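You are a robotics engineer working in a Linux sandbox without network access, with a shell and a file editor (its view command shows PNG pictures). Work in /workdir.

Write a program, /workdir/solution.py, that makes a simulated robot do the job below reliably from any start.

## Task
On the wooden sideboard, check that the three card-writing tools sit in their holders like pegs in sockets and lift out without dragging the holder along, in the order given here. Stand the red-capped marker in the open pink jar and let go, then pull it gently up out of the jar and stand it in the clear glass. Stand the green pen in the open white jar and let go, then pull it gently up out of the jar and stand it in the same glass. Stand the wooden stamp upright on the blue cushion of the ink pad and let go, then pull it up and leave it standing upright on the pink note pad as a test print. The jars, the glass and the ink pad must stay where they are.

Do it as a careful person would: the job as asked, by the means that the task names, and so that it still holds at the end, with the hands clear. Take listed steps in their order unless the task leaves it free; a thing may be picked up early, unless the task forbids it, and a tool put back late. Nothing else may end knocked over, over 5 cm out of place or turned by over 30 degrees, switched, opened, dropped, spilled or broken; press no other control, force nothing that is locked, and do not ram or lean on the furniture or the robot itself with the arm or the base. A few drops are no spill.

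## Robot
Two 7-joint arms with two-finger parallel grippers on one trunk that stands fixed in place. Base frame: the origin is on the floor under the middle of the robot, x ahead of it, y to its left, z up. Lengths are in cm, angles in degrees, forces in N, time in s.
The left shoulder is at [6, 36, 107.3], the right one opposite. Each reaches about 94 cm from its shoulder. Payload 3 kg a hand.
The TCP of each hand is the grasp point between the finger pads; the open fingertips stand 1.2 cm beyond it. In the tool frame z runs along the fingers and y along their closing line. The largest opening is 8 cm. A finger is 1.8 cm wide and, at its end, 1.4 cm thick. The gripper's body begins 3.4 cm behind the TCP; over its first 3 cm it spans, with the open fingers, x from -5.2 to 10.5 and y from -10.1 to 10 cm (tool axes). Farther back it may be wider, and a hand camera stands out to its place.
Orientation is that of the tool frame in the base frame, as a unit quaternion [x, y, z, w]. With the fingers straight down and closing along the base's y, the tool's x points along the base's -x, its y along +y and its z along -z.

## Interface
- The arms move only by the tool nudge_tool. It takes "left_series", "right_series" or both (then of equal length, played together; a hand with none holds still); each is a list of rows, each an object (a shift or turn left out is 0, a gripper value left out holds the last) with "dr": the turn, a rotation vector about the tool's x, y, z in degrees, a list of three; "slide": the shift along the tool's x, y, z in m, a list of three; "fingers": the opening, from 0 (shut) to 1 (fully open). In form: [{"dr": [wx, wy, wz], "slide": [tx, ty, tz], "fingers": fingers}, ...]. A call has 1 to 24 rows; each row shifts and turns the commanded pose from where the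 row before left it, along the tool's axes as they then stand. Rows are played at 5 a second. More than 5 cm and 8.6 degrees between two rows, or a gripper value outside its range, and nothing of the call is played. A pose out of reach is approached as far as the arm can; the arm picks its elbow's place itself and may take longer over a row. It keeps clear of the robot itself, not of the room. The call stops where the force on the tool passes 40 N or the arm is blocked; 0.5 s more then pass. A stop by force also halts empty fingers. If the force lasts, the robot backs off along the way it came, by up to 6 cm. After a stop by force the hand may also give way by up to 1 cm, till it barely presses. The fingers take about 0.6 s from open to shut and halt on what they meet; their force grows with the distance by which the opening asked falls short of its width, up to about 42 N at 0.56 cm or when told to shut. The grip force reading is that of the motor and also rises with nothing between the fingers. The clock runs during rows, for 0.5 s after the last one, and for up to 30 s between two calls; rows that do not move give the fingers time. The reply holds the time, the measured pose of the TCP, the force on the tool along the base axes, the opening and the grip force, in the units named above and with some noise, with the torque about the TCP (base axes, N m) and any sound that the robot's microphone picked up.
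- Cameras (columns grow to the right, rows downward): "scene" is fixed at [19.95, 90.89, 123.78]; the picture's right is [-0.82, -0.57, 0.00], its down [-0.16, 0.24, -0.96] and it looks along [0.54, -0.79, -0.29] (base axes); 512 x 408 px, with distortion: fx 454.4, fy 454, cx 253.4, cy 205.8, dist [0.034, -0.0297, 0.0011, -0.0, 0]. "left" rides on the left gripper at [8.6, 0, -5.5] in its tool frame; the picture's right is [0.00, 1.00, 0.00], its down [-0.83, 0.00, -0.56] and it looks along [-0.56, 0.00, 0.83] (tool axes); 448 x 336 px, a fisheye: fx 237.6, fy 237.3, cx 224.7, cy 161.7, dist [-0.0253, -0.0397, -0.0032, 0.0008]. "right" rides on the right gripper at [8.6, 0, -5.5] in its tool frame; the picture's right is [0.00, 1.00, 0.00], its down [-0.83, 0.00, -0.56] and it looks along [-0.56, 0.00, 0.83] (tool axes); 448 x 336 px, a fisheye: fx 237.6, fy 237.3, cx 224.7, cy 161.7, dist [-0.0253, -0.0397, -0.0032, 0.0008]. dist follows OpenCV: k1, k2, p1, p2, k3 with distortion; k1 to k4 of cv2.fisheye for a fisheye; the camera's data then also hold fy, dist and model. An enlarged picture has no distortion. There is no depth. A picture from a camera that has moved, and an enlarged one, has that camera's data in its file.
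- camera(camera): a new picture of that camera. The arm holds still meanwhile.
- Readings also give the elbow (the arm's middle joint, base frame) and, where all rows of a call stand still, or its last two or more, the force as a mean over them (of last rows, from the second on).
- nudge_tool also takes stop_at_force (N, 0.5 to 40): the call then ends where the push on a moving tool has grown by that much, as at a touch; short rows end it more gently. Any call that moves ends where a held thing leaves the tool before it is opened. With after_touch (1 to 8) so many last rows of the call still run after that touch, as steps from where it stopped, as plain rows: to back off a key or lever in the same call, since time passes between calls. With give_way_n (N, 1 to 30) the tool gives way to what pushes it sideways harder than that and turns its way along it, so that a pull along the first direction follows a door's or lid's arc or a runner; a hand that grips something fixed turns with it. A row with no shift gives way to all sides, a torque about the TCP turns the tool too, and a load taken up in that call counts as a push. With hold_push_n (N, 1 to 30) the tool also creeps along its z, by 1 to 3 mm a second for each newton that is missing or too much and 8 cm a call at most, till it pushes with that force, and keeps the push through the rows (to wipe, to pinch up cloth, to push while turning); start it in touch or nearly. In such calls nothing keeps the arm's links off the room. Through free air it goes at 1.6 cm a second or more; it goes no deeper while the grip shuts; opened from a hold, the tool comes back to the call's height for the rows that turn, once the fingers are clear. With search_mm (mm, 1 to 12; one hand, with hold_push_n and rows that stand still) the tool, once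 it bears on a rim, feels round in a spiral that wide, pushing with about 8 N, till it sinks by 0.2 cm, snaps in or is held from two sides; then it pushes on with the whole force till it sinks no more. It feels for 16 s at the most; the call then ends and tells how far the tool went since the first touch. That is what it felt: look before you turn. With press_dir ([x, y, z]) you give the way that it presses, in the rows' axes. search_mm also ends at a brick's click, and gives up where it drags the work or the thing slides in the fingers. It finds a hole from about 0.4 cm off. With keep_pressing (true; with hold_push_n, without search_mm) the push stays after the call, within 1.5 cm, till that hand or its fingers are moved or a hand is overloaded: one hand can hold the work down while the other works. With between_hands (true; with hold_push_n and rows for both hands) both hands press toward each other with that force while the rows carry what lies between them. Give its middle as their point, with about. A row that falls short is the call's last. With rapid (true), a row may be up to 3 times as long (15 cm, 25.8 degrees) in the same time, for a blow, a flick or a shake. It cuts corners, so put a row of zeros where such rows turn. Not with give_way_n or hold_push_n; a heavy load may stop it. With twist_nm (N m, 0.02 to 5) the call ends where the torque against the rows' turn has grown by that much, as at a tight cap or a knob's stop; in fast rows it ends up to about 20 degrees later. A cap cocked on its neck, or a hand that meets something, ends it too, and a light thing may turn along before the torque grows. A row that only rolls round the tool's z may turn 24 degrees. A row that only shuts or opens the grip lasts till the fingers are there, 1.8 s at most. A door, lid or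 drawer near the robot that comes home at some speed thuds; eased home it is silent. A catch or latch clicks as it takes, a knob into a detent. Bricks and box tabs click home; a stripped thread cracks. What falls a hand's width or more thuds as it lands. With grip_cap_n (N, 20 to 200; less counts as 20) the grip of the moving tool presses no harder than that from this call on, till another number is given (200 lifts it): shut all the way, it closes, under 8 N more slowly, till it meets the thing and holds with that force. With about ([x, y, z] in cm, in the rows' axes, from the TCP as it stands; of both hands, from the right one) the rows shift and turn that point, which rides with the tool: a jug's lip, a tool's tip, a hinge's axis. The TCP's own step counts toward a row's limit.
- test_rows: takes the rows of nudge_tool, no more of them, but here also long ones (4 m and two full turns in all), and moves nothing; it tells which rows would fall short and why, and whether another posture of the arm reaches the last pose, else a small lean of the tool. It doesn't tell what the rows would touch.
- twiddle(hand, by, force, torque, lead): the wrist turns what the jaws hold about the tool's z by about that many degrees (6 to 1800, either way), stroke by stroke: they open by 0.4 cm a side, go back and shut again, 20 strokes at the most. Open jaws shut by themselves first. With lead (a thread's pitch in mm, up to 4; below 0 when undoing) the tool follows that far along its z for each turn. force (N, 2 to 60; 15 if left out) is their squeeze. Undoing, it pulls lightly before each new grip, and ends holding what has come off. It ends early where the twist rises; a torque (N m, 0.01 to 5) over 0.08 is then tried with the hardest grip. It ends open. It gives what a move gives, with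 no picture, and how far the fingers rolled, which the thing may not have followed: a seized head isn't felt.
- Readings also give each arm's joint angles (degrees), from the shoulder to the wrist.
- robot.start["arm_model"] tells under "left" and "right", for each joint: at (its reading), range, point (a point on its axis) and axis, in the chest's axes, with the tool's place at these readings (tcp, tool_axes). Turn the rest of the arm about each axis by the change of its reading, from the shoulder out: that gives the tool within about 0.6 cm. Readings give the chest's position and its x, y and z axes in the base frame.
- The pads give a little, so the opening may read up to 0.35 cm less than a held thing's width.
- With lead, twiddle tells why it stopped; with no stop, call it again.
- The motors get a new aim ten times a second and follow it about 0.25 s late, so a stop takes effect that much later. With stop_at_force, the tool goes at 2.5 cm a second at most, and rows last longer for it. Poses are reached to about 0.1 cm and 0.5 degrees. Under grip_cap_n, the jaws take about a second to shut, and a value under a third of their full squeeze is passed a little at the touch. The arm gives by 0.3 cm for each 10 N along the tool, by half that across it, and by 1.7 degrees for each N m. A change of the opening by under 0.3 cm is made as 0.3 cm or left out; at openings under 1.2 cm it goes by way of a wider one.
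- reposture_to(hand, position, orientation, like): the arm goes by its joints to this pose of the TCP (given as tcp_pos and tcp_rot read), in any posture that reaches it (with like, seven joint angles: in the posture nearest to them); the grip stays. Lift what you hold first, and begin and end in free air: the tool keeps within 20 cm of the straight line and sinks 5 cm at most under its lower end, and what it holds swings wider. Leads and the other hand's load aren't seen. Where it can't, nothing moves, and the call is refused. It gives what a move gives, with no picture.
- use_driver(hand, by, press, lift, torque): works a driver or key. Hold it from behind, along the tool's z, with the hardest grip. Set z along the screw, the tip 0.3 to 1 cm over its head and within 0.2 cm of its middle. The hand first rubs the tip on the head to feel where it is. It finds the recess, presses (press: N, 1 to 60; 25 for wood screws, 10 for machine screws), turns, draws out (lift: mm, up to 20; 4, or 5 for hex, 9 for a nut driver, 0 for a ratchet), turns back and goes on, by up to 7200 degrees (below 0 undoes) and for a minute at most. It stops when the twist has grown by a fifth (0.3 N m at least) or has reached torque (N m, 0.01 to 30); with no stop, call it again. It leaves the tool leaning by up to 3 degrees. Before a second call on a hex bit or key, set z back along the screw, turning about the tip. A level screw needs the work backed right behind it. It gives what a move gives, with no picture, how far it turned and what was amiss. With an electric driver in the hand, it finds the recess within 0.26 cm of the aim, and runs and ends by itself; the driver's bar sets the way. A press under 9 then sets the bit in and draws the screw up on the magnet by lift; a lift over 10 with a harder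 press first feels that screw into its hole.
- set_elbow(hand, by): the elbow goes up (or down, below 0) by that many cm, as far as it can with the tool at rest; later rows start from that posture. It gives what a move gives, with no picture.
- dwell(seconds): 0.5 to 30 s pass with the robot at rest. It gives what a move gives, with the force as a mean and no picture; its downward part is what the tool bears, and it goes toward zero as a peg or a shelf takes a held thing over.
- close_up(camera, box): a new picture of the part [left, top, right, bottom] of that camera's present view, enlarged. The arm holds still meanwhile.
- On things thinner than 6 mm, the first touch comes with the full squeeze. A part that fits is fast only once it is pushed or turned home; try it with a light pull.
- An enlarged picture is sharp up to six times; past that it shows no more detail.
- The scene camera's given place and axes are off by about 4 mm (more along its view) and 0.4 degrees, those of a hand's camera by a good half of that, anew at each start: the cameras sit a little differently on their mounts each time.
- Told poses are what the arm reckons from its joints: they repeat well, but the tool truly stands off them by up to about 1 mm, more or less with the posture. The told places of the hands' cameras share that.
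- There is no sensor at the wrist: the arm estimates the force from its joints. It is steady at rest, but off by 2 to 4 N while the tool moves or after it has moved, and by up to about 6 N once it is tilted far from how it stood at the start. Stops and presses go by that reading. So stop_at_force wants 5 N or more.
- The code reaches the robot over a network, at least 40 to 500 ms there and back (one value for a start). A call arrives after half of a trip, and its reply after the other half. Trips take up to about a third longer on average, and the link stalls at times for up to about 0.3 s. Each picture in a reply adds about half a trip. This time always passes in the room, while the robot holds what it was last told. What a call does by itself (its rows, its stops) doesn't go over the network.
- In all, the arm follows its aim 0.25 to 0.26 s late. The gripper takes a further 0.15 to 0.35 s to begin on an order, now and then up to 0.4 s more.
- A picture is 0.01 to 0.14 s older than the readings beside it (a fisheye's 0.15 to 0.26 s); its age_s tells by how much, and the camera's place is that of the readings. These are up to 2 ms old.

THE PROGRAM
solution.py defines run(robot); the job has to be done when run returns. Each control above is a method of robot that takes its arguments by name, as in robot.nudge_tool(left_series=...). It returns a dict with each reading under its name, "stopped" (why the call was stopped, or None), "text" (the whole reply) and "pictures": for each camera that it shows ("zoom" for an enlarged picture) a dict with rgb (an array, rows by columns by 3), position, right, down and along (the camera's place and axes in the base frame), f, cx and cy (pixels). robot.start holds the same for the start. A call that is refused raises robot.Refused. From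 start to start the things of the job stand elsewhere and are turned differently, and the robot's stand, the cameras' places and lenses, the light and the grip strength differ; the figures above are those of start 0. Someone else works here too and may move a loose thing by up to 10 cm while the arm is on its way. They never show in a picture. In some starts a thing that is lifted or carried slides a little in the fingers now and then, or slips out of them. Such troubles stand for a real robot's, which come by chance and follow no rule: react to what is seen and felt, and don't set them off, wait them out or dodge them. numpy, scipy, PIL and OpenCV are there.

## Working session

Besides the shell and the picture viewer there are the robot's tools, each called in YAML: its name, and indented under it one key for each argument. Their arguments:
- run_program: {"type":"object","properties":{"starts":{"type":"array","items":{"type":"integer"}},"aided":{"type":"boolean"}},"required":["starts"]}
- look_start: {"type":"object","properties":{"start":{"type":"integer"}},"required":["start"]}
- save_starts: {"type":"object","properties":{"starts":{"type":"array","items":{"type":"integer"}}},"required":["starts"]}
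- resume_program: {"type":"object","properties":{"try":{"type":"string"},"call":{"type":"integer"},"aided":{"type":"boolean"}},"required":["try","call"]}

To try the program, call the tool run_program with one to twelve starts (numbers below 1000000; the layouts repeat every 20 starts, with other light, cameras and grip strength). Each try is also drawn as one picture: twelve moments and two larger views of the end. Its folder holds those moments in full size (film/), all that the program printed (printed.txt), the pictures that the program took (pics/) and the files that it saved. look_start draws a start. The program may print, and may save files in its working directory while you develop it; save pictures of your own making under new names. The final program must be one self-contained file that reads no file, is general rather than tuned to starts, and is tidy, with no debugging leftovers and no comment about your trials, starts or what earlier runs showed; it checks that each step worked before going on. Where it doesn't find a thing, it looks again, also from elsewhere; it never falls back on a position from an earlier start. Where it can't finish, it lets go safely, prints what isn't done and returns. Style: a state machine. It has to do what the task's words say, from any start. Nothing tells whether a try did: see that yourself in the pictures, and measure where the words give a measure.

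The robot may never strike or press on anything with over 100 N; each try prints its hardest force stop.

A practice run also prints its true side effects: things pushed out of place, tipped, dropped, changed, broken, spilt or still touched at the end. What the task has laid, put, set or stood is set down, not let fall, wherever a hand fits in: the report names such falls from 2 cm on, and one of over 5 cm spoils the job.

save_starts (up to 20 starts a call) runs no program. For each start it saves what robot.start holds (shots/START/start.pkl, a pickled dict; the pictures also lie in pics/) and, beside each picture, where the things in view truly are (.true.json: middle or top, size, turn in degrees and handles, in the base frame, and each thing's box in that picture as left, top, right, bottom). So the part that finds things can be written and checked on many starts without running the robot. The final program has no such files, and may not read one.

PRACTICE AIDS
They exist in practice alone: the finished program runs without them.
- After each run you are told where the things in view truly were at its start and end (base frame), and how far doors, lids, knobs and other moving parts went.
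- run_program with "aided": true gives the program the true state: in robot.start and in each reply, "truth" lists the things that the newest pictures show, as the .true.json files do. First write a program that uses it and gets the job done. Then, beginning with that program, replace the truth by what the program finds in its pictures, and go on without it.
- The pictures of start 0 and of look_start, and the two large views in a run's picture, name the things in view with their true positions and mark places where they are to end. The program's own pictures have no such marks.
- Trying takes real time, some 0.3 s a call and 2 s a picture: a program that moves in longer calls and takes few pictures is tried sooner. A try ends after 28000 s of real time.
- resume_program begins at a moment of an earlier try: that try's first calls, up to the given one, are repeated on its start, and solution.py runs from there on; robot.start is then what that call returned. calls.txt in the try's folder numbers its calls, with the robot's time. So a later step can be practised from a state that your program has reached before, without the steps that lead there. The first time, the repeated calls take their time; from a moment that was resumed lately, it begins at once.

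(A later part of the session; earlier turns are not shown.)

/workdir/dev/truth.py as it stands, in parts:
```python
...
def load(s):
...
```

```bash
        self.effort[self.step] += 3
        if isinstance(setback, Missing):
            self.given_up |= {tool for tool, holder in STEPS if setback.name in (tool, holder)}
        if state is State.FINISH or self.effort[self.step] > 2 * PATIENCE:
            return State.DONE if state is State.FINISH else State.FINISH
        return State.RECOVER

    def open_steps(self):
        return [step for step in STEPS if step not in self.done]

    def seats_in(self, tool, holder):
        return cup_seats(self.world, self.rig.arms, tool, holder) if holder in CUPS else pad_seats(self.world, holder)

    def holding(self):
        load = self.rig.load
        return self.rig.opening(load.arm) > 0.9 * MODELS[load.name].radius

    def survey(self):
        self.lookout.survey()
        return State.CHOOSE

    def choose(self):
        """Takes the next open step, looks at its holder and its tool, and plans the pick."""
        rig, world = self.rig, self.world
        if self.effort[self.step] > PATIENCE:
            self.given_up.add(self.step[0])
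        steps = [step for step in self.open_steps() if step[0] not in self.given_up]
        if not steps:
            return State.FINISH if self.reviewed else State.REVIEW
        if self.step != steps[0]:
            self.step, self.failed_picks = steps[0], []
            self.lookout.proof.pop(self.step[1], None)
        self.effort[self.step] += 1
        tool, holder = self.step
        for name in (holder, tool):
            if name not in self.lookout.proof:
                self.lookout.find(name)

        def extra_cost(pick):
            failures = sum(apart(pick.track[0], failed)[1] < 20 for failed in self.failed_picks)
            return 0.5 * (pick.arm is not rig.active) + 1.5 * failures

        self.pick, cost = best_pick(rig.arms, world, tool, self.seats_in(tool, holder), extra_cost)
        if cost > 8:      # rather put it down somewhere better first
            detour, detour_cost = best_pick(rig.arms, world, tool, spare_seats(world, rig.arms, tool, holder), extra_cost)
            if self.pick is None:
                self.pick = detour
        if self.pick is None:
            raise Setback(f"there is no way to take the {tool}")
        return State.APPROACH

    def approach(self):
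        """Brings the open hand before the tool and takes a last look."""
        rig, world, pick, tool = self.rig, self.world, self.pick, self.step[0]
        rig.take_turn(pick.arm, world)
        rig.set_fingers(pick.arm, pick.opening)
        planned = world.poses[tool]
        rig.travel(pick.arm, world, [pick.joints[1]])
        view = self.lookout.picture(pick.arm.name)
        self.lookout.follow(view, set(world.poses) - {tool})
        if not self.lookout.confirm(tool, view):
            print(f"The {tool} isn't where it was.")
            return State.CHOOSE
        correction = world.poses[tool] @ inverse(planned)
        pick.track = correction @ pick.track
        pick.track[0] = shifted(pick.track[0], Z * world.sunk(pick.track[0], pick.opening))
        if world.hand_gap(pick.track[[0, 2]], pick.opening, [tool]).min() < TIGHTEST / 2:
            return State.CHOOSE
        return State.GRASP

    def grasp(self):
        rig, pick, tool = self.rig, self.pick, self.step[0]
        self.failed_picks.append(pick.track[0])
        rig.reach(pick.arm, pick.track[1:3], 1.0, GENTLE)
        if rig.glide(pick.arm, pick.track[:1], 0.3, GENTLE):
            if apart(rig.tool(pick.arm), pick.track[0])[0] > 0.4:
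                raise Setback(f"the hand met something on its way to the {tool}")
            rig.glide(pick.arm, [shifted(rig.tool(pick.arm), SKIM * Z)])
        rig.set_fingers(pick.arm, 0, 6)
        if not 0.9 < rig.opening(pick.arm) / MODELS[tool].radius < 3.2:
            raise Setback(f"the fingers closed to {rig.opening(pick.arm):.1f} cm, which isn't the {tool}")
        rig.load = Load(pick.arm, tool, pick.grip, pick.flipped)
        self.lookout.forget(tool)
        return State.LIFT

    def lift(self):
        """Pulls the tool gently up into free air."""
        self.rig.reach(self.pick.arm, self.pick.track[3:], 0.5, GENTLE)
        self.failed_picks.pop()
        self.lookout.watch_load()
        return State.CARRY

    def carry(self):
        """Brings the tool over its holder, and again if the holder has moved or the tool has slid."""
        rig, world, load = self.rig, self.world, self.rig.load
        tool, holder = self.step
        self.effort[self.step] += 1
        self.place = None
        if self.effort[self.step] <= PATIENCE and tool not in self.given_up:
            if holder not in self.lookout.proof:
                self.lookout.find(holder)
            self.seats = self.seats_in(tool, holder)
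            self.place = best_place(load.arm, world, tool, load.grip, self.seats)
        if self.place is None:
            self.seats = spare_seats(world, rig.arms, tool, holder)
            self.place = best_place(load.arm, world, tool, load.grip, self.seats)
        if self.place is None:
            raise Setback(f"there is no place for the {tool}")
        rig.travel(load.arm, world, [self.place.joints])
        grip, base = load.grip, origin(world.poses[holder])
        self.lookout.watch_load()
        if holder not in self.lookout.proof or apart(inverse(load.grip), inverse(grip))[0] > 1.0:
            return State.CARRY
        shift = origin(world.poses[holder]) - base
        self.place.seat, self.place.hover = shifted(self.place.seat, shift), shifted(self.place.hover, shift)
        return State.SET_DOWN

    def set_down(self):
        """Lowers the tool till it bears on the floor of its holder."""
        rig, load, place = self.rig, self.rig.load, self.place
        tool, holder = self.step
        seat, hover = place.seat @ load.grip, place.hover @ load.grip
        down = unit(origin(seat) - origin(hover))
        rig.reach(load.arm, [hover], 1.0, GENTLE)
        touched = rig.glide(load.arm, [shifted(seat, -0.8 * down)], 0.5, GENTLE)
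        touched = touched or rig.glide(load.arm, [shifted(seat, 1.2 * down)], 0.1, TOUCH)
        short = (origin(seat) - origin(rig.tool(load.arm))) @ down
        if not self.holding():
            raise Setback(f"the {tool} slipped out")
        self.lookout.watch_holder(self.seats.holder)
        if not touched or short > 0.9 or holder not in self.lookout.proof:
            self.lookout.proof.pop(holder, None)
            rig.reach(load.arm, [hover], 0.5, GENTLE)
            raise Setback(f"the {tool} didn't come to rest where it should ({short:.1f} cm short, touch: {bool(touched)})")
        rig.glide(load.arm, [shifted(rig.tool(load.arm), -0.1 * down)])
        return State.LET_GO

    def let_go(self):
        rig, load = self.rig, self.rig.load
        hand = rig.tool(load.arm)
        rig.set_fingers(load.arm, opening_for(load.name), 8)
        rig.load = None
        self.lookout.note(load.name, Sighting(load.pose(hand), self.seats.holder))
        rig.reach(load.arm, [backed_off(load.arm, hand, distance) for distance in (3, STAND_OFF)], 0.6, GENTLE)
        return State.CHECK

    def check(self):
        """The step is done if the tool is seen to stand in its holder by itself."""
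        tool, holder = self.step
        self.lookout.find(tool)
        if self.world.inside[tool] == holder:
            self.done.add(self.step)
            print(f"The {tool} stands {'in' if holder in CUPS else 'on'} the {holder}.")
        return State.CHOOSE

    def recover(self):
        """Gets the hand into free air after a setback, and has things looked at anew."""
        rig, load, arm = self.rig, self.rig.load, self.rig.active
        for name in self.step:
            self.lookout.proof.pop(name, None)
        if arm is None:
            return State.SURVEY
        hand = rig.tool(arm)
        if load and self.holding():
            lowest = (carry_balls(hand, load.balls())[:, 2] - self.world.board.height).min()
            rig.glide(arm, [eased(arm, shifted(hand, Z * max(12 - lowest, 0.5)), 12 - lowest)], 0.5, 2 * GENTLE)
            self.lookout.watch_load()
            return State.CARRY
        if load:
            rig.load = None
            under = origin(load.pose(hand)) * [1, 1, 0] + Z * self.world.board.height
            self.lookout.note(load.name, Sighting(pose(under) @ MODELS[load.name].restings[0]))
        if rig.opening(arm) < opening_for(self.step[0]) - 1.5:
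            rig.set_fingers(arm, opening_for(self.step[0]) - 1.2)
        if self.world.hand_gap(hand, rig.opening(arm)) < 3:
            rig.glide(arm, [backed_off(arm, hand, STAND_OFF)], 0.6, 2 * GENTLE)
        return State.CHOOSE

    def review(self):
        """Looks once more that the tools put away earlier are still in their places."""
        self.reviewed = True
        for tool in STICKS:
            if (tool, HOMES[tool]) in self.done:
                self.lookout.find(tool)
                if self.world.inside[tool] != HOMES[tool]:
                    self.done.remove((tool, HOMES[tool]))
        return State.CHOOSE

    def finish(self):
        for tool, holder in self.open_steps():
            print(f"Not done: the {tool} into or onto the {holder}.")
        for arm in self.rig.arms:
            self.rig.park(arm, self.world)
        return State.DONE


def run(robot):
    Job(robot).run()
E
python3 - <<'E'
p='/workdir/src/1_geometry.py'; s=open(p).read(); s=s.replace('import copy\n','import collections\nimport copy\n'); open(p,'w').write(s)
p='/workdir/src/7_rig.py'; s=open(p).read()
s=s.replace('''@dataclass
class Load:''','''class Missing(Setback):
    """A thing is nowhere to be seen."""

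    def __init__(self, name):
        super().__init__(f"the {name} is nowhere to be seen")
        self.name = name


@dataclass
class Load:''')
open(p,'w').write(s)
p='/workdir/src/8_lookout.py'; s=open(p).read()
s=s.replace('''    def look_at(''','''    def confirm(self, name, view):
        """Whether this closer view still shows the tool where it was; its pose is then corrected."""
        world = self.world
        if name in self.proof:
            where, holder, views = world.poses[name], world.inside[name], unhidden([view], world, name)
            earlier = [] if rests_level(world, name, where, holder) else self.proof[name]
            here = refined(views + earlier, world, name, where, holder, 0.4)
            alone = graded(views, world, name, here.pose, holder)
            if alone.seen > 0.4:
                self.note(name, here, 20)
                if alone.score < FAINT or apart(here.pose, where)[1] > 10:
                    self.proof.pop(name, None)
        return name in self.proof

    def watch_load(self):
        """Makes sure that the hand still has its tool, and sees how that lies in the fingers."""
        rig, load = self.rig, self.rig.load
        view = self.picture(load.arm.name)
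        if rig.opening(load.arm) < 0.9 * MODELS[load.name].radius:
            raise Setback(f"the {load.name} slipped out")
        load.grip, _ = in_hand(view, load, rig.tool(load.arm), 0.7)
        self.follow(view, self.world.poses)
        self.follow(self.picture("scene"), self.world.poses)

    def watch_holder(self, name):
        self.follow(self.picture(self.rig.load.arm.name), [name])
        self.follow(self.picture("scene"), [name])

    def look_at(''')
open(p,'w').write(s)
E
cat > dev/hook.py <<'E'


# ======================= development hook (aided runs) =======================
import pickle, time, traceback
NAMES={'marker pen':'marker','pen':'pen','empty salts jar':'pink jar','empty lotion jar':'white jar','water glass':'glass','rubber stamp':'stamp','sticky notes':'note pad','ink pad':'ink pad'}
_LOG=open('log.txt','w'); _REC=[]; _T={}; _J=[None]
def L(*a):
    j=_J[0]; print('%6.1f c%-3d'%(j.rig.readings['clock'] if j else 0,len(_REC)-1),*a,file=_LOG,flush=True)
def _truth(r):
    for t in r.get('truth') or []:
        n=NAMES.get(t['name'])
        if n and (n!='ink pad' or 'top' in t):
            old=_T.get(n); _T[n]=t
            j=_J[0]
            if old and j and not (j.rig.load and j.rig.load.name==n):
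                d=norm(_c(old)-_c(t))
                if d>0.25: L('   TRUTH',n,'moved %.1f'%d,_c(old),'->',_c(t),'yaw',old['yaw'],t['yaw'],'tilt',t.get('tilt'))
def _c(t): return np.array(t.get('centre',t.get('top')),float)
def _err(n,P):
    t=_T.get(n)
    if not t: return ''
    c=origin(P) if n!='stamp' else carry(P,np.array([[0,0,3.85]]))[0]
    e=c-_c(t)
    if n not in TOOLS: e[2]=0
    s='err %s'%np.round(e,1)
    if n in STICKS: s+=' yaw %d/%d slope %d/%d'%(bearing_of(axis_of(P)),t['yaw'],np.degrees(np.arcsin(axis_of(P)[2])),t['tilt'])
    elif n not in CUPS:
        sym={'stamp':180,'note pad':90}.get(n,360); s+=' dyaw %d'%((bearing_of(P[:3,0])-t['yaw']+sym/2)%sym-sym/2)
        if n=='stamp': s+=' tilt %d/%d'%(np.degrees(np.arccos(min(1,axis_of(P)[2]))),t['tilt'])
    return s
class _Proxy:
    def __init__(s,robot):
        s.robot=robot; s.start=robot.start; s.Refused=robot.Refused; s.rec('start',{},robot.start)
    def rec(s,name,args,r):
        r2={k:v for k,v in r.items() if k!='text'}
        if name not in('camera','start'): r2.pop('pictures',None)
        j=_J[0]
        _REC.append((name,args,r2,None if not j else dict(poses=dict(j.world.poses),inside=dict(j.world.inside),load=j.rig.load and (j.rig.load.arm.name,j.rig.load.name,j.rig.load.grip,j.rig.load.flipped))))
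        _truth(r)
        if r.get('stopped'): L('   stopped:',r['stopped'][:150])
        if 'sound' in r.get('text','') or 'heard' in r.get('text',''): L('   TEXT',[l for l in r['text'].split('\n') if 'sound' in l or 'heard' in l])
    def __getattr__(s,name):
        def f(**a):
            r=getattr(s.robot,name)(**a); s.rec(name,a,r); return r
        return f
def _wrap(cls,name,after=None,before=None):
    f=getattr(cls,name)
    def g(self,*a,**k):
        if before: before(self,*a,**k)
        r=f(self,*a,**k)
        if after: after(self,r,*a,**k)
        return r
    setattr(cls,name,g)
def _gd(g):
    f=g[:3,:3].T@-Z
    return 's%.1f b%d'%(g[2,3],round(np.degrees(np.arctan2(f[0],f[2]))))
for _s in State:
    if _s is not State.DONE: _wrap(Job,_s.value,before=lambda j,_s=_s:L(_s.name,j.step,'cpu %.0f'%time.process_time()))
_wrap(Job,'after',before=lambda j,st,sb:L('!!! SETBACK',st.name,sb))
_wrap(Job,'choose',after=lambda j,r:r is State.APPROACH and L('   pick',j.pick.arm.name,_gd(j.pick.grip),'cost %.1f open %.1f flip %d'%(j.pick.cost,j.pick.opening,j.pick.flipped)))
_wrap(Job,'grasp',after=lambda j,r:L('   width',j.rig.opening(j.pick.arm),'plan',_err(j.step[0],j.rig.load.pose(j.rig.tool(j.pick.arm)))))
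_wrap(Job,'carry',after=lambda j,r:L('   place %.1f'%j.place.cost,j.seats.holder,r.name))
_wrap(Job,'set_down',after=lambda j,r:L('   seated',_err(j.step[0],j.rig.load.pose(j.rig.tool(j.pick.arm))),'vs seat',np.round(origin(j.rig.tool(j.pick.arm))-origin(j.place.seat@j.rig.load.grip),1),_T.get(j.step[0],{}).get('foot_top_z')))
_wrap(Lookout,'note',before=lambda l,n,s,blur=np.inf:L('     note',n,'in',s.holder,'score %.2f seen %.1f blur %.0f'%(s.score,s.seen,blur),_err(n,s.pose)))
_wrap(Lookout,'measure',after=lambda l,r,n:L('    measured',n,r))
_wrap(Lookout,'tell_jars_apart',before=lambda l:L('    redness',[round(float(redness(l.proof[j],l.world.poses[j])),2) for j in JARS]))
_in_hand=in_hand
def in_hand(view,load,hand,slack):
    g,sc=_in_hand(view,load,hand,slack)
    L('    in hand w',_J[0].rig.opening(load.arm),'before',_err(load.name,load.pose(hand)),'| after',_err(load.name,Load(load.arm,load.name,g,load.flipped).pose(hand)),'score %.2f'%sc,_gd(g))
    return g,sc
def run(robot):
    t=time.time()
    try:
        j=Job(_Proxy(robot)); _J[0]=j; j.run()
    except Exception:
        L(traceback.format_exc()); raise
    finally:
        L('END real %.0f cpu %.0f'%(time.time()-t,time.process_time())); pickle.dump(_REC,open('rec.pkl','wb'))
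E
cat > dev/mk.sh <<'E'
#!/bin/sh
cd /workdir; cat src/*.py > dev/sol.py; if [ "$1" = final ]; then cp dev/sol.py solution.py; else cat dev/sol.py dev/hook.py > solution.py; fi; python3 -c "import ast;ast.parse(open('solution.py').read())"; wc -l solution.py
E
chmod +x dev/mk.sh; dev/mk.sh; sed -i 's/\.resting\b/.restings[0]/; /b.ends=(y.min/d' dev/lib.py; ls src
```

```text
1734 solution.py
1_geometry.py
2_models.py
3_arm.py
4_vision.py
5_planning.py
6_finding.py
7_rig.py
8_lookout.py
9_job.py
```

run_program:
  starts: [0]
  aided: true

```text
start 0: the program ran to its end; ended at 394 s after 205 calls; force stops 0; side effects: none; picture: runs/007_start0/film.png
truly, at the start (base frame, cm): marker pen middle [56.0, 34.7, 82.9], turned 101.0 degrees; empty salts jar middle [88.8, 19.4, 85.4], turned 93.0 degrees; water glass middle [92.8, 32.9, 86.6], turned -20.0 degrees; pen middle [67.7, 31.7, 82.5], turned 33.0 degrees; empty lotion jar middle [80.1, 50.7, 85.4], turned 22.0 degrees; rubber stamp middle [64.1, 16.4, 85.8], turned -149.0 degrees; ink pad top [75.1, -4.9, 83.4], turned -18.0 degrees; sticky notes middle [61.6, 3.8, 82.5], turned 100.0 degrees; ink pad middle [76.2, -1.5, 82.8], turned -18.0 degrees
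truly, at the end (base frame, cm): marker pen middle [91.5, 32.6, 89.2], turned -138.0 degrees; empty salts jar middle [88.9, 19.4, 85.4], turned 94.0 degrees; water glass middle [92.8, 32.9, 86.6], turned -20.0 degrees; pen middle [94.1, 33.7, 88.8], turned -113.0 degrees; empty lotion jar middle [80.0, 50.7, 85.4], turned 22.0 degrees; rubber stamp middle [60.7, 3.4, 86.8], turned 11.0 degrees; ink pad top [75.0, -4.9, 83.4], turned -18.0 degrees; sticky notes middle [61.6, 3.8, 82.5], turned 100.0 degrees; ink pad middle [76.2, -1.5, 82.8], turned -18.0 degrees
truly, parts that move: top left sideboard drawer slides from 0 (shut) to 328 (open) mm: 0 at the start, 0 to 0 on the way, 0 at the end; middle left sideboard drawer slides from 0 (shut) to 328 (open) mm: 0 at the start, 0 to 0 on the way, 0 at the end
The marker stands in the pink jar.
The marker stands in the glass.
The pen stands in the white jar.
The pen stands in the glass.
The stamp stands on the ink pad.
The stamp stands on the note pad.
```

```bash
cd /workdir && cat runs/007_start0/log.txt | cut -c1-200
```

```text
   0.0 c0   SURVEY ('marker', 'pink jar') cpu 2
   0.0 c0        note pink jar in None score 0.82 seen 3.0 blur inf err [-8.7 31.2  0. ]
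   0.0 c0        note white jar in None score 0.76 seen 2.7 blur inf err [  8.4 -31.2   0. ]
   0.0 c0        note glass in None score 1.01 seen 2.0 blur inf err [-0.4  0.2  0. ]
   0.0 c0        note ink pad in None score 0.69 seen 3.0 blur inf err [-0.2 -0.1  0. ] dyaw 0
   0.0 c0        note note pad in None score 0.98 seen 3.0 blur inf err [-0.1  0.1  0. ] dyaw 0
   0.0 c0        note marker in None score 1.12 seen 3.0 blur inf err [-0.1 -0.2  0. ] yaw 99/101 slope 0/0
   0.0 c0        note pen in None score 0.94 seen 3.0 blur inf err [-0.1 -0.   0. ] yaw 34/33 slope 0/0
   0.0 c0        note stamp in None score 0.86 seen 3.0 blur inf err [-0. -0.  0.] dyaw -1 tilt 0/0
  18.9 c5        note glass in None score 1.03 seen 0.9 blur 66 err [-1.2  0.8  0. ]
  18.9 c5        note pink jar in None score 0.87 seen 1.0 blur inf err [-8.5 31.5  0. ]
  18.9 c5        note pink jar in None score 0.87 seen 1.0 blur 34 err [-8.5 31.5  0. ]
  18.9 c5       measured pink jar True
  21.8 c7        note glass in None score 1.21 seen 0.6 blur 50 err [-0.3 -0.4  0. ]
  21.8 c7        note white jar in None score 0.90 seen 1.0 blur inf err [  8.9 -31.3   0. ]
  21.8 c7        note white jar in None score 0.91 seen 1.0 blur 34 err [  8.9 -31.3   0. ]
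  21.8 c7       measured white jar True
  24.9 c9        note glass in None score 1.16 seen 1.0 blur inf err [-0.4 -0.1  0. ]
  24.9 c9        note glass in None score 1.15 seen 1.0 blur 34 err [-0.4 -0.1  0. ]
  24.9 c9       measured glass True
  24.9 c9       redness [-0.02, 0.22]
  24.9 c9   CHOOSE ('marker', 'pink jar') cpu 15
  29.0 c11       note ink pad in None score 0.73 seen 0.8 blur 115 err [-0.5  0.8  0. ] dyaw 1
  29.0 c11       note note pad in None score 1.19 seen 1.0 blur 68 err [-0.   0.5  0. ] dyaw 0
  29.0 c11       note pen in None score 1.20 seen 1.0 blur 37 err [-0.2  0.   0. ] yaw 33/33 slope 0/0
  29.0 c11       note stamp in None score 0.95 seen 0.7 blur 46 err [-0.1  0.2  0. ] dyaw 1 tilt 0/0
  29.0 c11       note marker in None score 1.22 seen 1.0 blur inf err [-0.1 -0.   0. ] yaw 100/101 slope 0/0
  29.0 c11       note marker in None score 1.22 seen 1.0 blur 34 err [-0.1 -0.   0. ] yaw 100/101 slope 0/0
  29.0 c11      measured marker True
  29.0 c11     pick left s4.7 b60 cost 0.3 open 5.0 flip 0
  29.0 c11  APPROACH ('marker', 'pink jar') cpu 16
  35.0 c14       note pen in None score 1.21 seen 1.0 blur 27 err [-0.7 -0.2  0. ] yaw 33/33 slope 0/0
  35.0 c14       note marker in None score 1.24 seen 1.0 blur 20 err [-0.3 -0.2  0. ] yaw 99/101 slope 0/0
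  35.0 c14  GRASP ('marker', 'pink jar') cpu 17
  41.1 c17     TRUTH marker moved 0.3 [56.  34.7 82.9] -> [55.7 34.6 82.9] yaw 101.0 100.0 tilt 1
  43.6 c17     width 1.89 plan err [-0.  -0.2  0. ] yaw 99/100 slope 0/1
  43.6 c17  LIFT ('marker', 'pink jar') cpu 17
  47.9 c19      in hand w 1.89 before err [-0.1 -0.2 -0.1] yaw 99/100 slope 0/1 | after err [-0.3 -0.3  0. ] yaw 99/100 slope -1/1 score 1.16 s4.7 b61
  47.9 c19       note pen in None score 1.21 seen 1.0 blur 26 err [-0.7 -0.1  0. ] yaw 33/33 slope 0/0
  47.9 c20  CARRY ('marker', 'pink jar') cpu 17
  55.8 c24      in hand w 1.89 before err [ 0.2  0.1 -0.1] yaw -150/-159 slope 79/91 | after err [ 0.4 -0.4  0.1] yaw -156/-159 slope 79/91 score 1.06 s4.5 b60
  55.8 c24       note ink pad in None score 0.89 seen 0.9 blur 81 err [ 0.3 -0.7  0. ] dyaw -2
  55.8 c25     place 0.5 pink jar SET_DOWN
  55.8 c25  SET_DOWN ('marker', 'pink jar') cpu 19
  62.5 c28     stopped: stopped in row 11 (left hand): the force on the tool changed by as much as was asked; the commanded pose now lies on the row's line, as far along as t
  65.3 c29       note pink jar in None score 0.65 seen 0.6 blur 21 err [ 0.1 -0.1  0. ]
  67.2 c31     seated err [ 0.4 -0.3  0.1] yaw -149/-152 slope 79/90 vs seat [-0.1 -0.1  0.3] [82.5, 96.1]
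  67.2 c31  LET_GO ('marker', 'pink jar') cpu 19
  69.8 c32       note marker in pink jar score 0.00 seen 0.0 blur inf err [1.1 0.1 0.3] yaw -149/-151 slope 79/90
  69.8 c33     TRUTH marker moved 0.4 [87.5 19.1 89.1] -> [87.5 19.  88.7] yaw -151.0 -158.0 tilt 86
  73.7 c33  CHECK ('marker', 'pink jar') cpu 19
  76.0 c35       note glass in None score 1.11 seen 1.0 blur 32 err [-0.1 -0.3  0. ]
  76.0 c35       note marker in pink jar score 1.15 seen 1.0 blur inf err [ 0.2 -0.1  0.1] yaw -164/-158 slope 63/86
  81.1 c37       note marker in pink jar score 1.07 seen 2.0 blur inf err [ 0.2 -0.2 -0. ] yaw -162/-158 slope 63/86
  81.1 c37       note marker in pink jar score 1.06 seen 2.0 blur 34 err [ 0.3 -0.2  0. ] yaw -165/-158 slope 62/86
  81.1 c37      measured marker True
  81.1 c37  CHOOSE ('marker', 'pink jar') cpu 22
  83.9 c39       note glass in None score 1.08 seen 0.7 blur inf err [ -1.5 -15.    0. ]
  90.2 c43       note glass in None score 1.11 seen 1.3 blur inf err [-0.4 -0.   0. ]
  98.5 c47       note glass in None score 1.07 seen 1.3 blur inf err [-0.   0.5  0. ]
  98.5 c47       note glass in None score 1.04 seen 1.3 blur 34 err [-0.   0.6  0. ]
  98.5 c47      measured glass True
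  98.5 c47     pick left s4.8 b25 cost 0.1 open 5.0 flip 0
  98.5 c47  APPROACH ('marker', 'glass') cpu 27
 110.0 c52       note marker in pink jar score 1.05 seen 3.0 blur 20 err [0.2 0.  0.1] yaw -158/-158 slope 62/86
 110.0 c52  GRASP ('marker', 'glass') cpu 28
 118.3 c55     width 1.71 plan err [0.2 0.  0.2] yaw -158/-158 slope 62/87
 118.3 c55  LIFT ('marker', 'glass') cpu 28
 124.7 c58      in hand w 1.71 before err [ 0.2 -0.   0.1] yaw -160/-160 slope 73/88 | after err [ 0.2 -0.  -0. ] yaw -160/-160 slope 71/88 score 1.22 s4.9 b23
 124.7 c59  CARRY ('marker', 'glass') cpu 29
 130.2 c63      in hand w 1.71 before err [ 0.3 -0.2  0. ] yaw 179/-180 slope 77/90 | after err [ 0.4 -0.  -0. ] yaw 178/-180 slope 76/90 score 1.05 s4.9 b23
 130.2 c63       note glass in None score 1.16 seen 0.9 blur 30 err [-0.6  0.1  0. ]
 130.2 c64     place 0.5 glass SET_DOWN
 130.2 c64  SET_DOWN ('marker', 'glass') cpu 30
 137.3 c67     stopped: stopped in row 13 (left hand): the force on the tool changed by as much as was asked; the commanded pose now lies on the row's line, as far along as t
 140.5 c68       note glass in None score 1.03 seen 0.8 blur 23 err [-0.8 -0.   0. ]
 142.3 c70     seated err [ 0.4 -0.  -0.1] yaw -179/-178 slope 77/89 vs seat [0.  0.1 0.1] [83.2, 96.8]
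 142.3 c70  LET_GO ('marker', 'glass') cpu 30
 144.9 c71       note marker in glass score 0.00 seen 0.0 blur inf err [0.5 0.5 0.7] yaw -179/-137 slope 77/55
 148.9 c72  CHECK ('marker', 'glass') cpu 30
 150.3 c74       note marker in glass score 0.88 seen 1.0 blur inf err [-0.2 -0.1 -0.1] yaw -133/-138 slope 57/55
 153.6 c76       note marker in glass score 0.82 seen 2.0 blur inf err [-0.2 -0.2 -0.1] yaw -136/-138 slope 57/55
 153.6 c76       note marker in glass score 0.82 seen 2.0 blur 34 err [-0.1 -0.2 -0.1] yaw -136/-138 slope 57/55
 153.6 c76      measured marker True
 153.6 c76  CHOOSE ('marker', 'glass') cpu 32
 156.7 c78       note white jar in None score 0.76 seen 1.0 blur inf err [-0.3 -0.   0. ]
 156.7 c78       note white jar in None score 0.76 seen 1.0 blur 34 err [-0.3 -0.   0. ]
 156.7 c78      measured white jar True
 159.7 c80       note pen in None score 1.21 seen 1.0 blur inf err [-0.5 -0.2  0. ] yaw 33/33 slope 0/0
 159.7 c80       note pen in None score 1.21 seen 1.0 blur 34 err [-0.6 -0.2  0. ] yaw 33/33 slope 0/0
 159.7 c80      measured pen True
 159.7 c80     pick left s4.6 b80 cost 1.2 open 4.2 flip 1
 159.7 c80  APPROACH ('pen', 'white jar') cpu 34
 168.9 c84       note stamp in None score 0.72 seen 0.9 blur 33 err [0.1 0.  0. ] dyaw 0 tilt 0/0
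 168.9 c84       note pen in None score 1.21 seen 1.0 blur 20 err [-0.4 -0.6  0. ] yaw 33/33 slope 0/0
 168.9 c84  GRASP ('pen', 'white jar') cpu 34
 175.2 c87     TRUTH pen moved 0.4 [67.7 31.7 82.5] -> [67.9 31.4 82.6] yaw 33.0 33.0 tilt 36
 177.7 c87     width 0.87 plan err [-0.6 -0.4 -0. ] yaw 33/33 slope 0/36
 177.7 c87  LIFT ('pen', 'white jar') cpu 34
 182.0 c89      in hand w 0.87 before err [-0.6 -0.4  0. ] yaw 33/33 slope 0/35 | after err [-0.5 -0.7 -0.4] yaw 32/33 slope -6/35 score 1.17 s4.6 b74
 182.0 c89       note note pad in None score 1.22 seen 0.7 blur 68 err [ 0.1 -0.4  0. ] dyaw 0
 182.0 c90  CARRY ('pen', 'white jar') cpu 35
 188.2 c94      in hand w 0.87 before err [ 0.5 -0.2  0.5] yaw -179/168 slope -76/74 | after err [ 0.4 -0.4  0.4] yaw -171/168 slope -77/74 score 1.14 s4.7 b71
 188.2 c95     place 0.0 white jar SET_DOWN
 188.2 c95  SET_DOWN ('pen', 'white jar') cpu 36
 194.7 c98     stopped: stopped in row 9 (left hand): the force on the tool changed by as much as was asked; the commanded pose now lies on the row's line, as far along as th
 199.5 c101    seated err [ 0.3 -0.4  0.5] yaw 179/163 slope -76/72 vs seat [-0.   0.1  0.5] [82.4, 96.3]
 199.5 c101 LET_GO ('pen', 'white jar') cpu 37
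 202.2 c102      note pen in white jar score 0.00 seen 0.0 blur inf err [-1.3  0.1  1.4] yaw 179/163 slope -76/57
 206.0 c103 CHECK ('pen', 'white jar') cpu 37
 208.0 c105      note pen in white jar score 1.18 seen 1.0 blur inf err [ 0.1 -0.1  0.5] yaw 171/163 slope -66/57
 213.9 c108      note pen in white jar score 1.21 seen 2.0 blur inf err [-0.1 -0.1  0. ] yaw 160/163 slope -58/57
 213.9 c108      note pen in white jar score 1.21 seen 2.0 blur 34 err [-0.1 -0.   0. ] yaw 160/163 slope -58/57
 213.9 c108     measured pen True
 213.9 c108 CHOOSE ('pen', 'white jar') cpu 39
 216.8 c110      note glass in None score 1.16 seen 0.7 blur inf err [-0.3 -0.2  0. ]
 216.8 c110      note glass in None score 1.16 seen 0.7 blur 34 err [-0.3 -0.2  0. ]
 216.8 c110     measured glass True
 216.8 c110    pick left s4.7 b45 cost 0.1 open 4.2 flip 1
 216.8 c110 APPROACH ('pen', 'glass') cpu 41
 222.4 c113      note white jar in None score 0.74 seen 0.8 blur 24 err [ 0.2 -0.1  0. ]
 222.4 c113      note pen in white jar score 1.18 seen 3.0 blur 20 err [-0.1 -0.1  0. ] yaw 162/163 slope -58/57
 222.4 c113 GRASP ('pen', 'glass') cpu 41
 231.4 c116    width 1.12 plan err [-0.1 -0.1 -0. ] yaw 162/163 slope -58/57
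 231.4 c116 LIFT ('pen', 'glass') cpu 41
 238.1 c119     in hand w 1.12 before err [-0.1 -0.1 -0.1] yaw 151/153 slope -70/69 | after err [-0.1 -0.2  0.6] yaw 152/153 slope -71/69 score 1.18 s4.1 b45
 238.1 c120 CARRY ('pen', 'glass') cpu 42
 243.5 c124     in hand w 1.12 before err [-0.2 -0.   0.5] yaw -126/-136 slope -82/83 | after err [-0.2 -0.2  0.5] yaw -124/-136 slope -83/83 score 0.97 s4.2 b44
 243.5 c125    place 0.4 glass SET_DOWN
 243.5 c125 SET_DOWN ('pen', 'glass') cpu 42
 250.0 c128    stopped: stopped in row 9 (left hand): the force on the tool changed by as much as was asked; the commanded pose now lies on the row's line, as far along as th
 252.6 c129      note glass in None score 1.05 seen 0.7 blur 18 err [-0.9 -0.4  0. ]
 254.3 c131    seated err [-0.2 -0.3  0.5] yaw -125/-135 slope -83/82 vs seat [-0.   0.1  0.5] [83.1, 97.4]
 254.3 c131 LET_GO ('pen', 'glass') cpu 43
 257.0 c132      note pen in glass score 0.00 seen 0.0 blur inf err [-0.2 -1.9  2. ] yaw -125/-113 slope -83/78
 260.8 c133 CHECK ('pen', 'glass') cpu 43
 262.9 c135      note pen in glass score 1.09 seen 1.0 blur inf err [-0.   0.1  0.8] yaw -89/-113 slope -61/78
 267.1 c137      note pen in glass score 1.01 seen 2.0 blur inf err [-0.5 -0.3  0.3] yaw -113/-113 slope -53/78
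 267.1 c137      note pen in glass score 1.01 seen 2.0 blur 34 err [-0.5 -0.3  0.3] yaw -114/-113 slope -53/78
 267.1 c137     measured pen True
 267.1 c137 CHOOSE ('pen', 'glass') cpu 45
 270.3 c139      note note pad in None score 1.26 seen 1.0 blur 40 err [-0.2 -0.2  0. ] dyaw 0
 270.3 c139      note ink pad in None score 0.89 seen 0.9 blur inf err [-0.5  0.1  0. ] dyaw 0
 270.3 c139      note ink pad in None score 0.81 seen 0.9 blur 34 err [-0.7 -0.3  0. ] dyaw 0
 270.3 c139     measured ink pad True
 274.6 c142      note note pad in None score 1.26 seen 0.8 blur 24 err [-0.3  0.1  0. ] dyaw 0
 274.6 c142      note stamp in None score 1.02 seen 1.0 blur inf err [-0.4 -0.   0. ] dyaw 1 tilt 0/0
 274.6 c142      note stamp in None score 1.02 seen 1.0 blur 34 err [-0.4 -0.   0. ] dyaw 1 tilt 0/0
 274.6 c142     measured stamp True
 274.6 c142    pick left s6.3 b25 cost 0.1 open 6.0 flip 0
 274.6 c142 APPROACH ('stamp', 'ink pad') cpu 47
 287.4 c147      note stamp in None score 0.84 seen 1.0 blur 20 err [-0.1 -0.4  0. ] dyaw 0 tilt 0/0
 287.4 c147 GRASP ('stamp', 'ink pad') cpu 48
 293.5 c150    TRUTH stamp moved 0.4 [64.1 16.4 85.8] -> [64.3 16.1 85.9] yaw -149.0 -148.0 tilt 4
 295.8 c150    width 2.76 plan err [-0.2 -0.2 -0.1] dyaw -1 tilt 0/4
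 295.8 c150 LIFT ('stamp', 'ink pad') cpu 48
 300.3 c152     in hand w 2.76 before err [-0.2 -0.3 -0.1] dyaw -1 tilt 0/4 | after err [-0.7 -0.5 -0.5] dyaw 1 tilt 4/4 score 0.74 s6.8 b20
 300.3 c153 CARRY ('stamp', 'ink pad') cpu 48
 307.8 c157     in hand w 2.73 before err [ 0.7 -0.2 -0.7] dyaw 2 tilt 0/7 | after err [ 0.5 -0.4 -0.5] dyaw 2 tilt 7/7 score 0.95 s6.6 b14
 307.8 c157      note ink pad in None score 0.84 seen 0.8 blur 21 err [0.  0.2 0. ] dyaw 0
 307.8 c158    place 0.0 ink pad SET_DOWN
 307.8 c158 SET_DOWN ('stamp', 'ink pad') cpu 50
 312.4 c161    stopped: stopped in row 15 (left hand): the force on the tool changed by as much as was asked; the commanded pose now lies on the row's line, as far along as t
 316.1 c162      note ink pad in None score 0.89 seen 0.8 blur 20 err [0.  0.2 0. ] dyaw 0
 318.0 c164    seated err [ 0.5 -0.4 -0.5] dyaw 1 tilt 0/9 vs seat [ 0.  -0.  -0.1] [83.4, 92.0]
 318.0 c164 LET_GO ('stamp', 'ink pad') cpu 50
 320.7 c165      note stamp in ink pad score 0.00 seen 0.0 blur inf err [ 1.2 -0.7 -0. ] dyaw 1 tilt 0/0
 324.6 c166 CHECK ('stamp', 'ink pad') cpu 50
 326.0 c168      note stamp in ink pad score 0.97 seen 1.0 blur inf err [ 0.3 -0.3  0. ] dyaw 0 tilt 0/0
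 326.0 c168      note stamp in ink pad score 0.97 seen 1.0 blur 34 err [ 0.3 -0.3  0. ] dyaw 0 tilt 0/0
 326.0 c168     measured stamp True
 326.0 c168 CHOOSE ('stamp', 'ink pad') cpu 51
 329.0 c170      note note pad in None score 1.26 seen 1.0 blur inf err [ 0.1 -0.1  0. ] dyaw 0
 329.0 c170      note note pad in None score 1.26 seen 1.0 blur 34 err [ 0.2 -0.1  0. ] dyaw 0
 329.0 c170     measured note pad True
 329.0 c170    pick left s6.3 b25 cost 0.1 open 6.0 flip 0
 329.0 c170 APPROACH ('stamp', 'note pad') cpu 52
 333.6 c173      note stamp in ink pad score 1.10 seen 1.0 blur 20 err [ 0.3 -0.   0. ] dyaw 6 tilt 0/0
 333.6 c173 GRASP ('stamp', 'note pad') cpu 53
 342.4 c176    width 2.73 plan err [ 0.4 -0.  -0. ] dyaw 6 tilt 0/0
 342.4 c176 LIFT ('stamp', 'note pad') cpu 53
 346.7 c178     in hand w 2.73 before err [ 0.4 -0.1 -0. ] dyaw 6 tilt 0/1 | after err [ 0.5 -0.  -0.3] dyaw 0 tilt 1/1 score 1.02 s6.6 b24
 346.7 c179 CARRY ('stamp', 'note pad') cpu 54
 352.7 c183     in hand w 2.73 before err [ 0.4  0.3 -0.3] dyaw 0 tilt 0/1 | after err [ 0.4  0.4 -0.5] dyaw -1 tilt 1/1 score 1.00 s6.8 b22
 352.7 c183      note note pad in None score 1.25 seen 0.7 blur 21 err [-0.3  0.   0. ] dyaw 0
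 352.7 c184    place 0.0 note pad SET_DOWN
 352.7 c184 SET_DOWN ('stamp', 'note pad') cpu 55
 357.1 c187    stopped: stopped in row 15 (left hand): the force on the tool changed by as much as was asked; the commanded pose now lies on the row's line, as far along as t
 360.8 c188      note note pad in None score 1.13 seen 0.7 blur 21 err [-0.5 -0.1  0. ] dyaw 0
 362.4 c190    seated err [ 0.4  0.4 -0.5] dyaw -1 tilt 0/3 vs seat [-0.   0.  -0.3] [83.1, 91.1]
 362.4 c190 LET_GO ('stamp', 'note pad') cpu 55
 365.1 c191      note stamp in note pad score 0.00 seen 0.0 blur inf err [ 0.6  0.5 -0.2] dyaw -1 tilt 0/0
 369.1 c192 CHECK ('stamp', 'note pad') cpu 55
 370.5 c194      note stamp in note pad score 0.94 seen 1.0 blur inf err [-0.  -0.1  0. ] dyaw 4 tilt 0/0
 370.5 c194      note stamp in note pad score 0.96 seen 1.0 blur 34 err [ 0.  -0.1  0. ] dyaw 6 tilt 0/0
 370.5 c194     measured stamp True
 370.5 c194 CHOOSE ('stamp', 'note pad') cpu 56
 370.5 c194 REVIEW ('stamp', 'note pad') cpu 56
 373.2 c196      note marker in glass score 0.78 seen 1.0 blur inf err [-0.4 -0.4 -0.2] yaw -140/-138 slope 58/55
 377.1 c198      note marker in glass score 0.90 seen 2.0 blur inf err [-0.1 -0.2  0.2] yaw -140/-138 slope 59/55
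 377.1 c198      note marker in glass score 0.90 seen 2.0 blur 34 err [-0.1 -0.2  0.2] yaw -140/-138 slope 59/55
 377.1 c198     measured marker True
 380.8 c200      note pen in glass score 1.08 seen 1.0 blur inf err [0.  0.2 0.8] yaw -87/-113 slope -61/78
 384.7 c202      note pen in glass score 1.03 seen 2.0 blur inf err [-0.3 -0.3  0.2] yaw -115/-113 slope -53/78
 384.7 c202      note pen in glass score 1.03 seen 2.0 blur 34 err [-0.3 -0.3  0.2] yaw -115/-113 slope -53/78
 384.7 c202     measured pen True
 384.7 c202 CHOOSE ('stamp', 'note pad') cpu 59
 384.7 c202 FINISH ('stamp', 'note pad') cpu 59
 393.5 c205 END real 789 cpu 59
```

View /workdir/runs/007_start0/film.png

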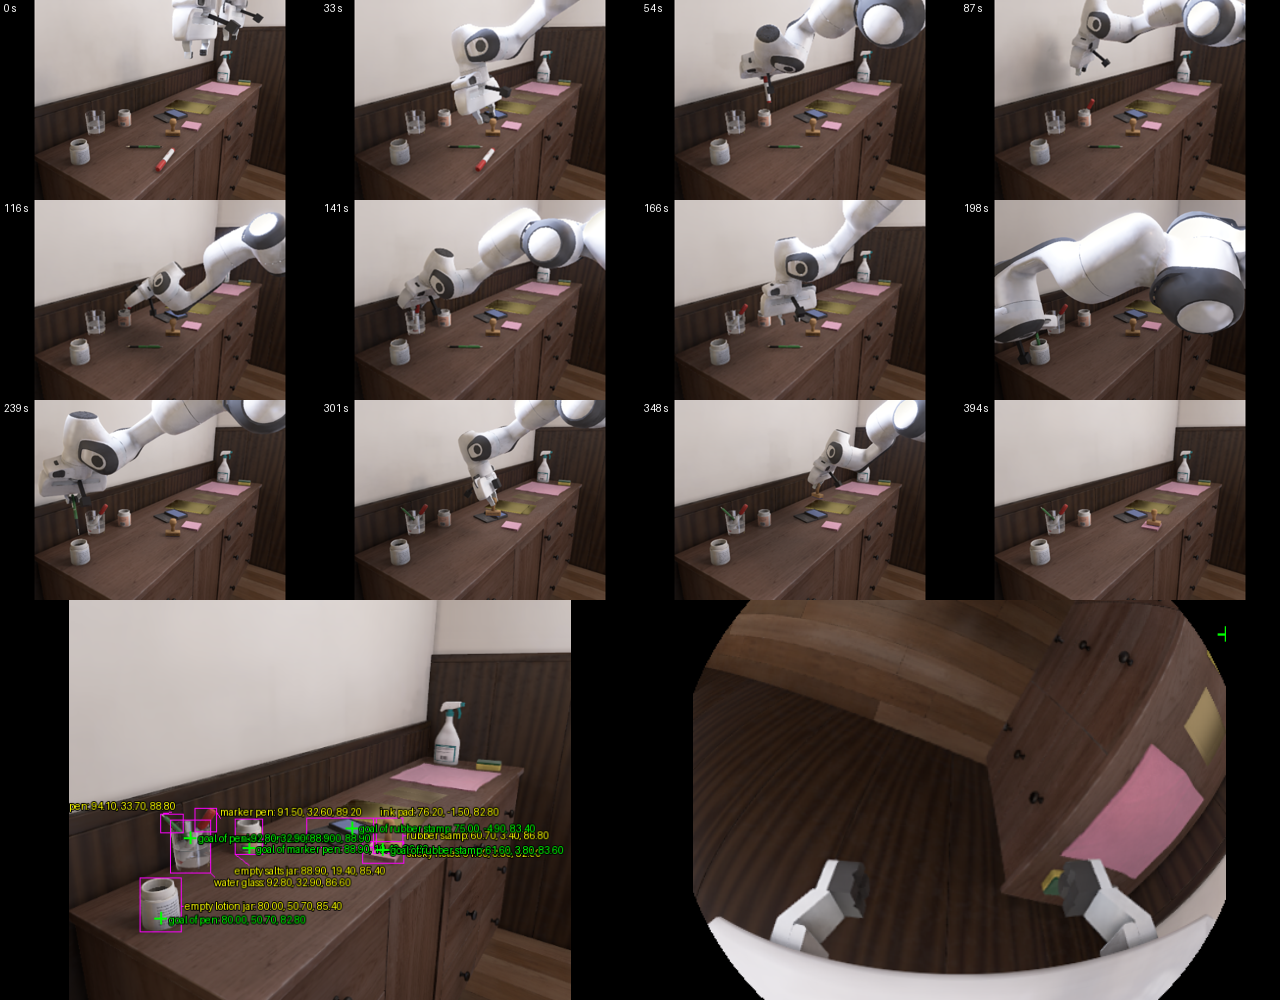

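```bash
cd /workdir && git add -A src dev >/dev/null 2>&1; git commit -qm "first full pipeline" 2>&1 | tail -1; python3 - <<'E'
import cv2,numpy as np,pickle
rows=[]
for s in (0,1,2,3,4,5):
    st=pickle.load(open(f'/workdir/shots/{s}/start.pkl','rb'))
    i=st['pictures']['left']['rgb'][205:325,30:418,::-1]
    rows.append(cv2.resize(i,None,fx=2.5,fy=2.5,interpolation=cv2.INTER_CUBIC))
    p=st['pictures']['left']; print({k:p[k] for k in ('f','fy','cx','cy','dist')})
cv2.imwrite('/tmp/a.png',np.hstack([np.vstack(rows[:3]),np.vstack(rows[3:])]))
E
```

```text
bash: line 47: git: command not found
{'f': 237.6, 'fy': 237.3, 'cx': 224.7, 'cy': 161.7, 'dist': array([-0.0253, -0.0397, -0.0032,  0.0008])}
{'f': 237.6, 'fy': 237.3, 'cx': 224.7, 'cy': 161.7, 'dist': array([-0.0253, -0.0397, -0.0032,  0.0008])}
{'f': 237.6, 'fy': 237.3, 'cx': 224.7, 'cy': 161.7, 'dist': array([-0.0253, -0.0397, -0.0032,  0.0008])}
{'f': 237.6, 'fy': 237.3, 'cx': 224.7, 'cy': 161.7, 'dist': array([-0.0253, -0.0397, -0.0032,  0.0008])}
{'f': 237.6, 'fy': 237.3, 'cx': 224.7, 'cy': 161.7, 'dist': array([-0.0253, -0.0397, -0.0032,  0.0008])}
{'f': 237.6, 'fy': 237.3, 'cx': 224.7, 'cy': 161.7, 'dist': array([-0.0253, -0.0397, -0.0032,  0.0008])}
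```

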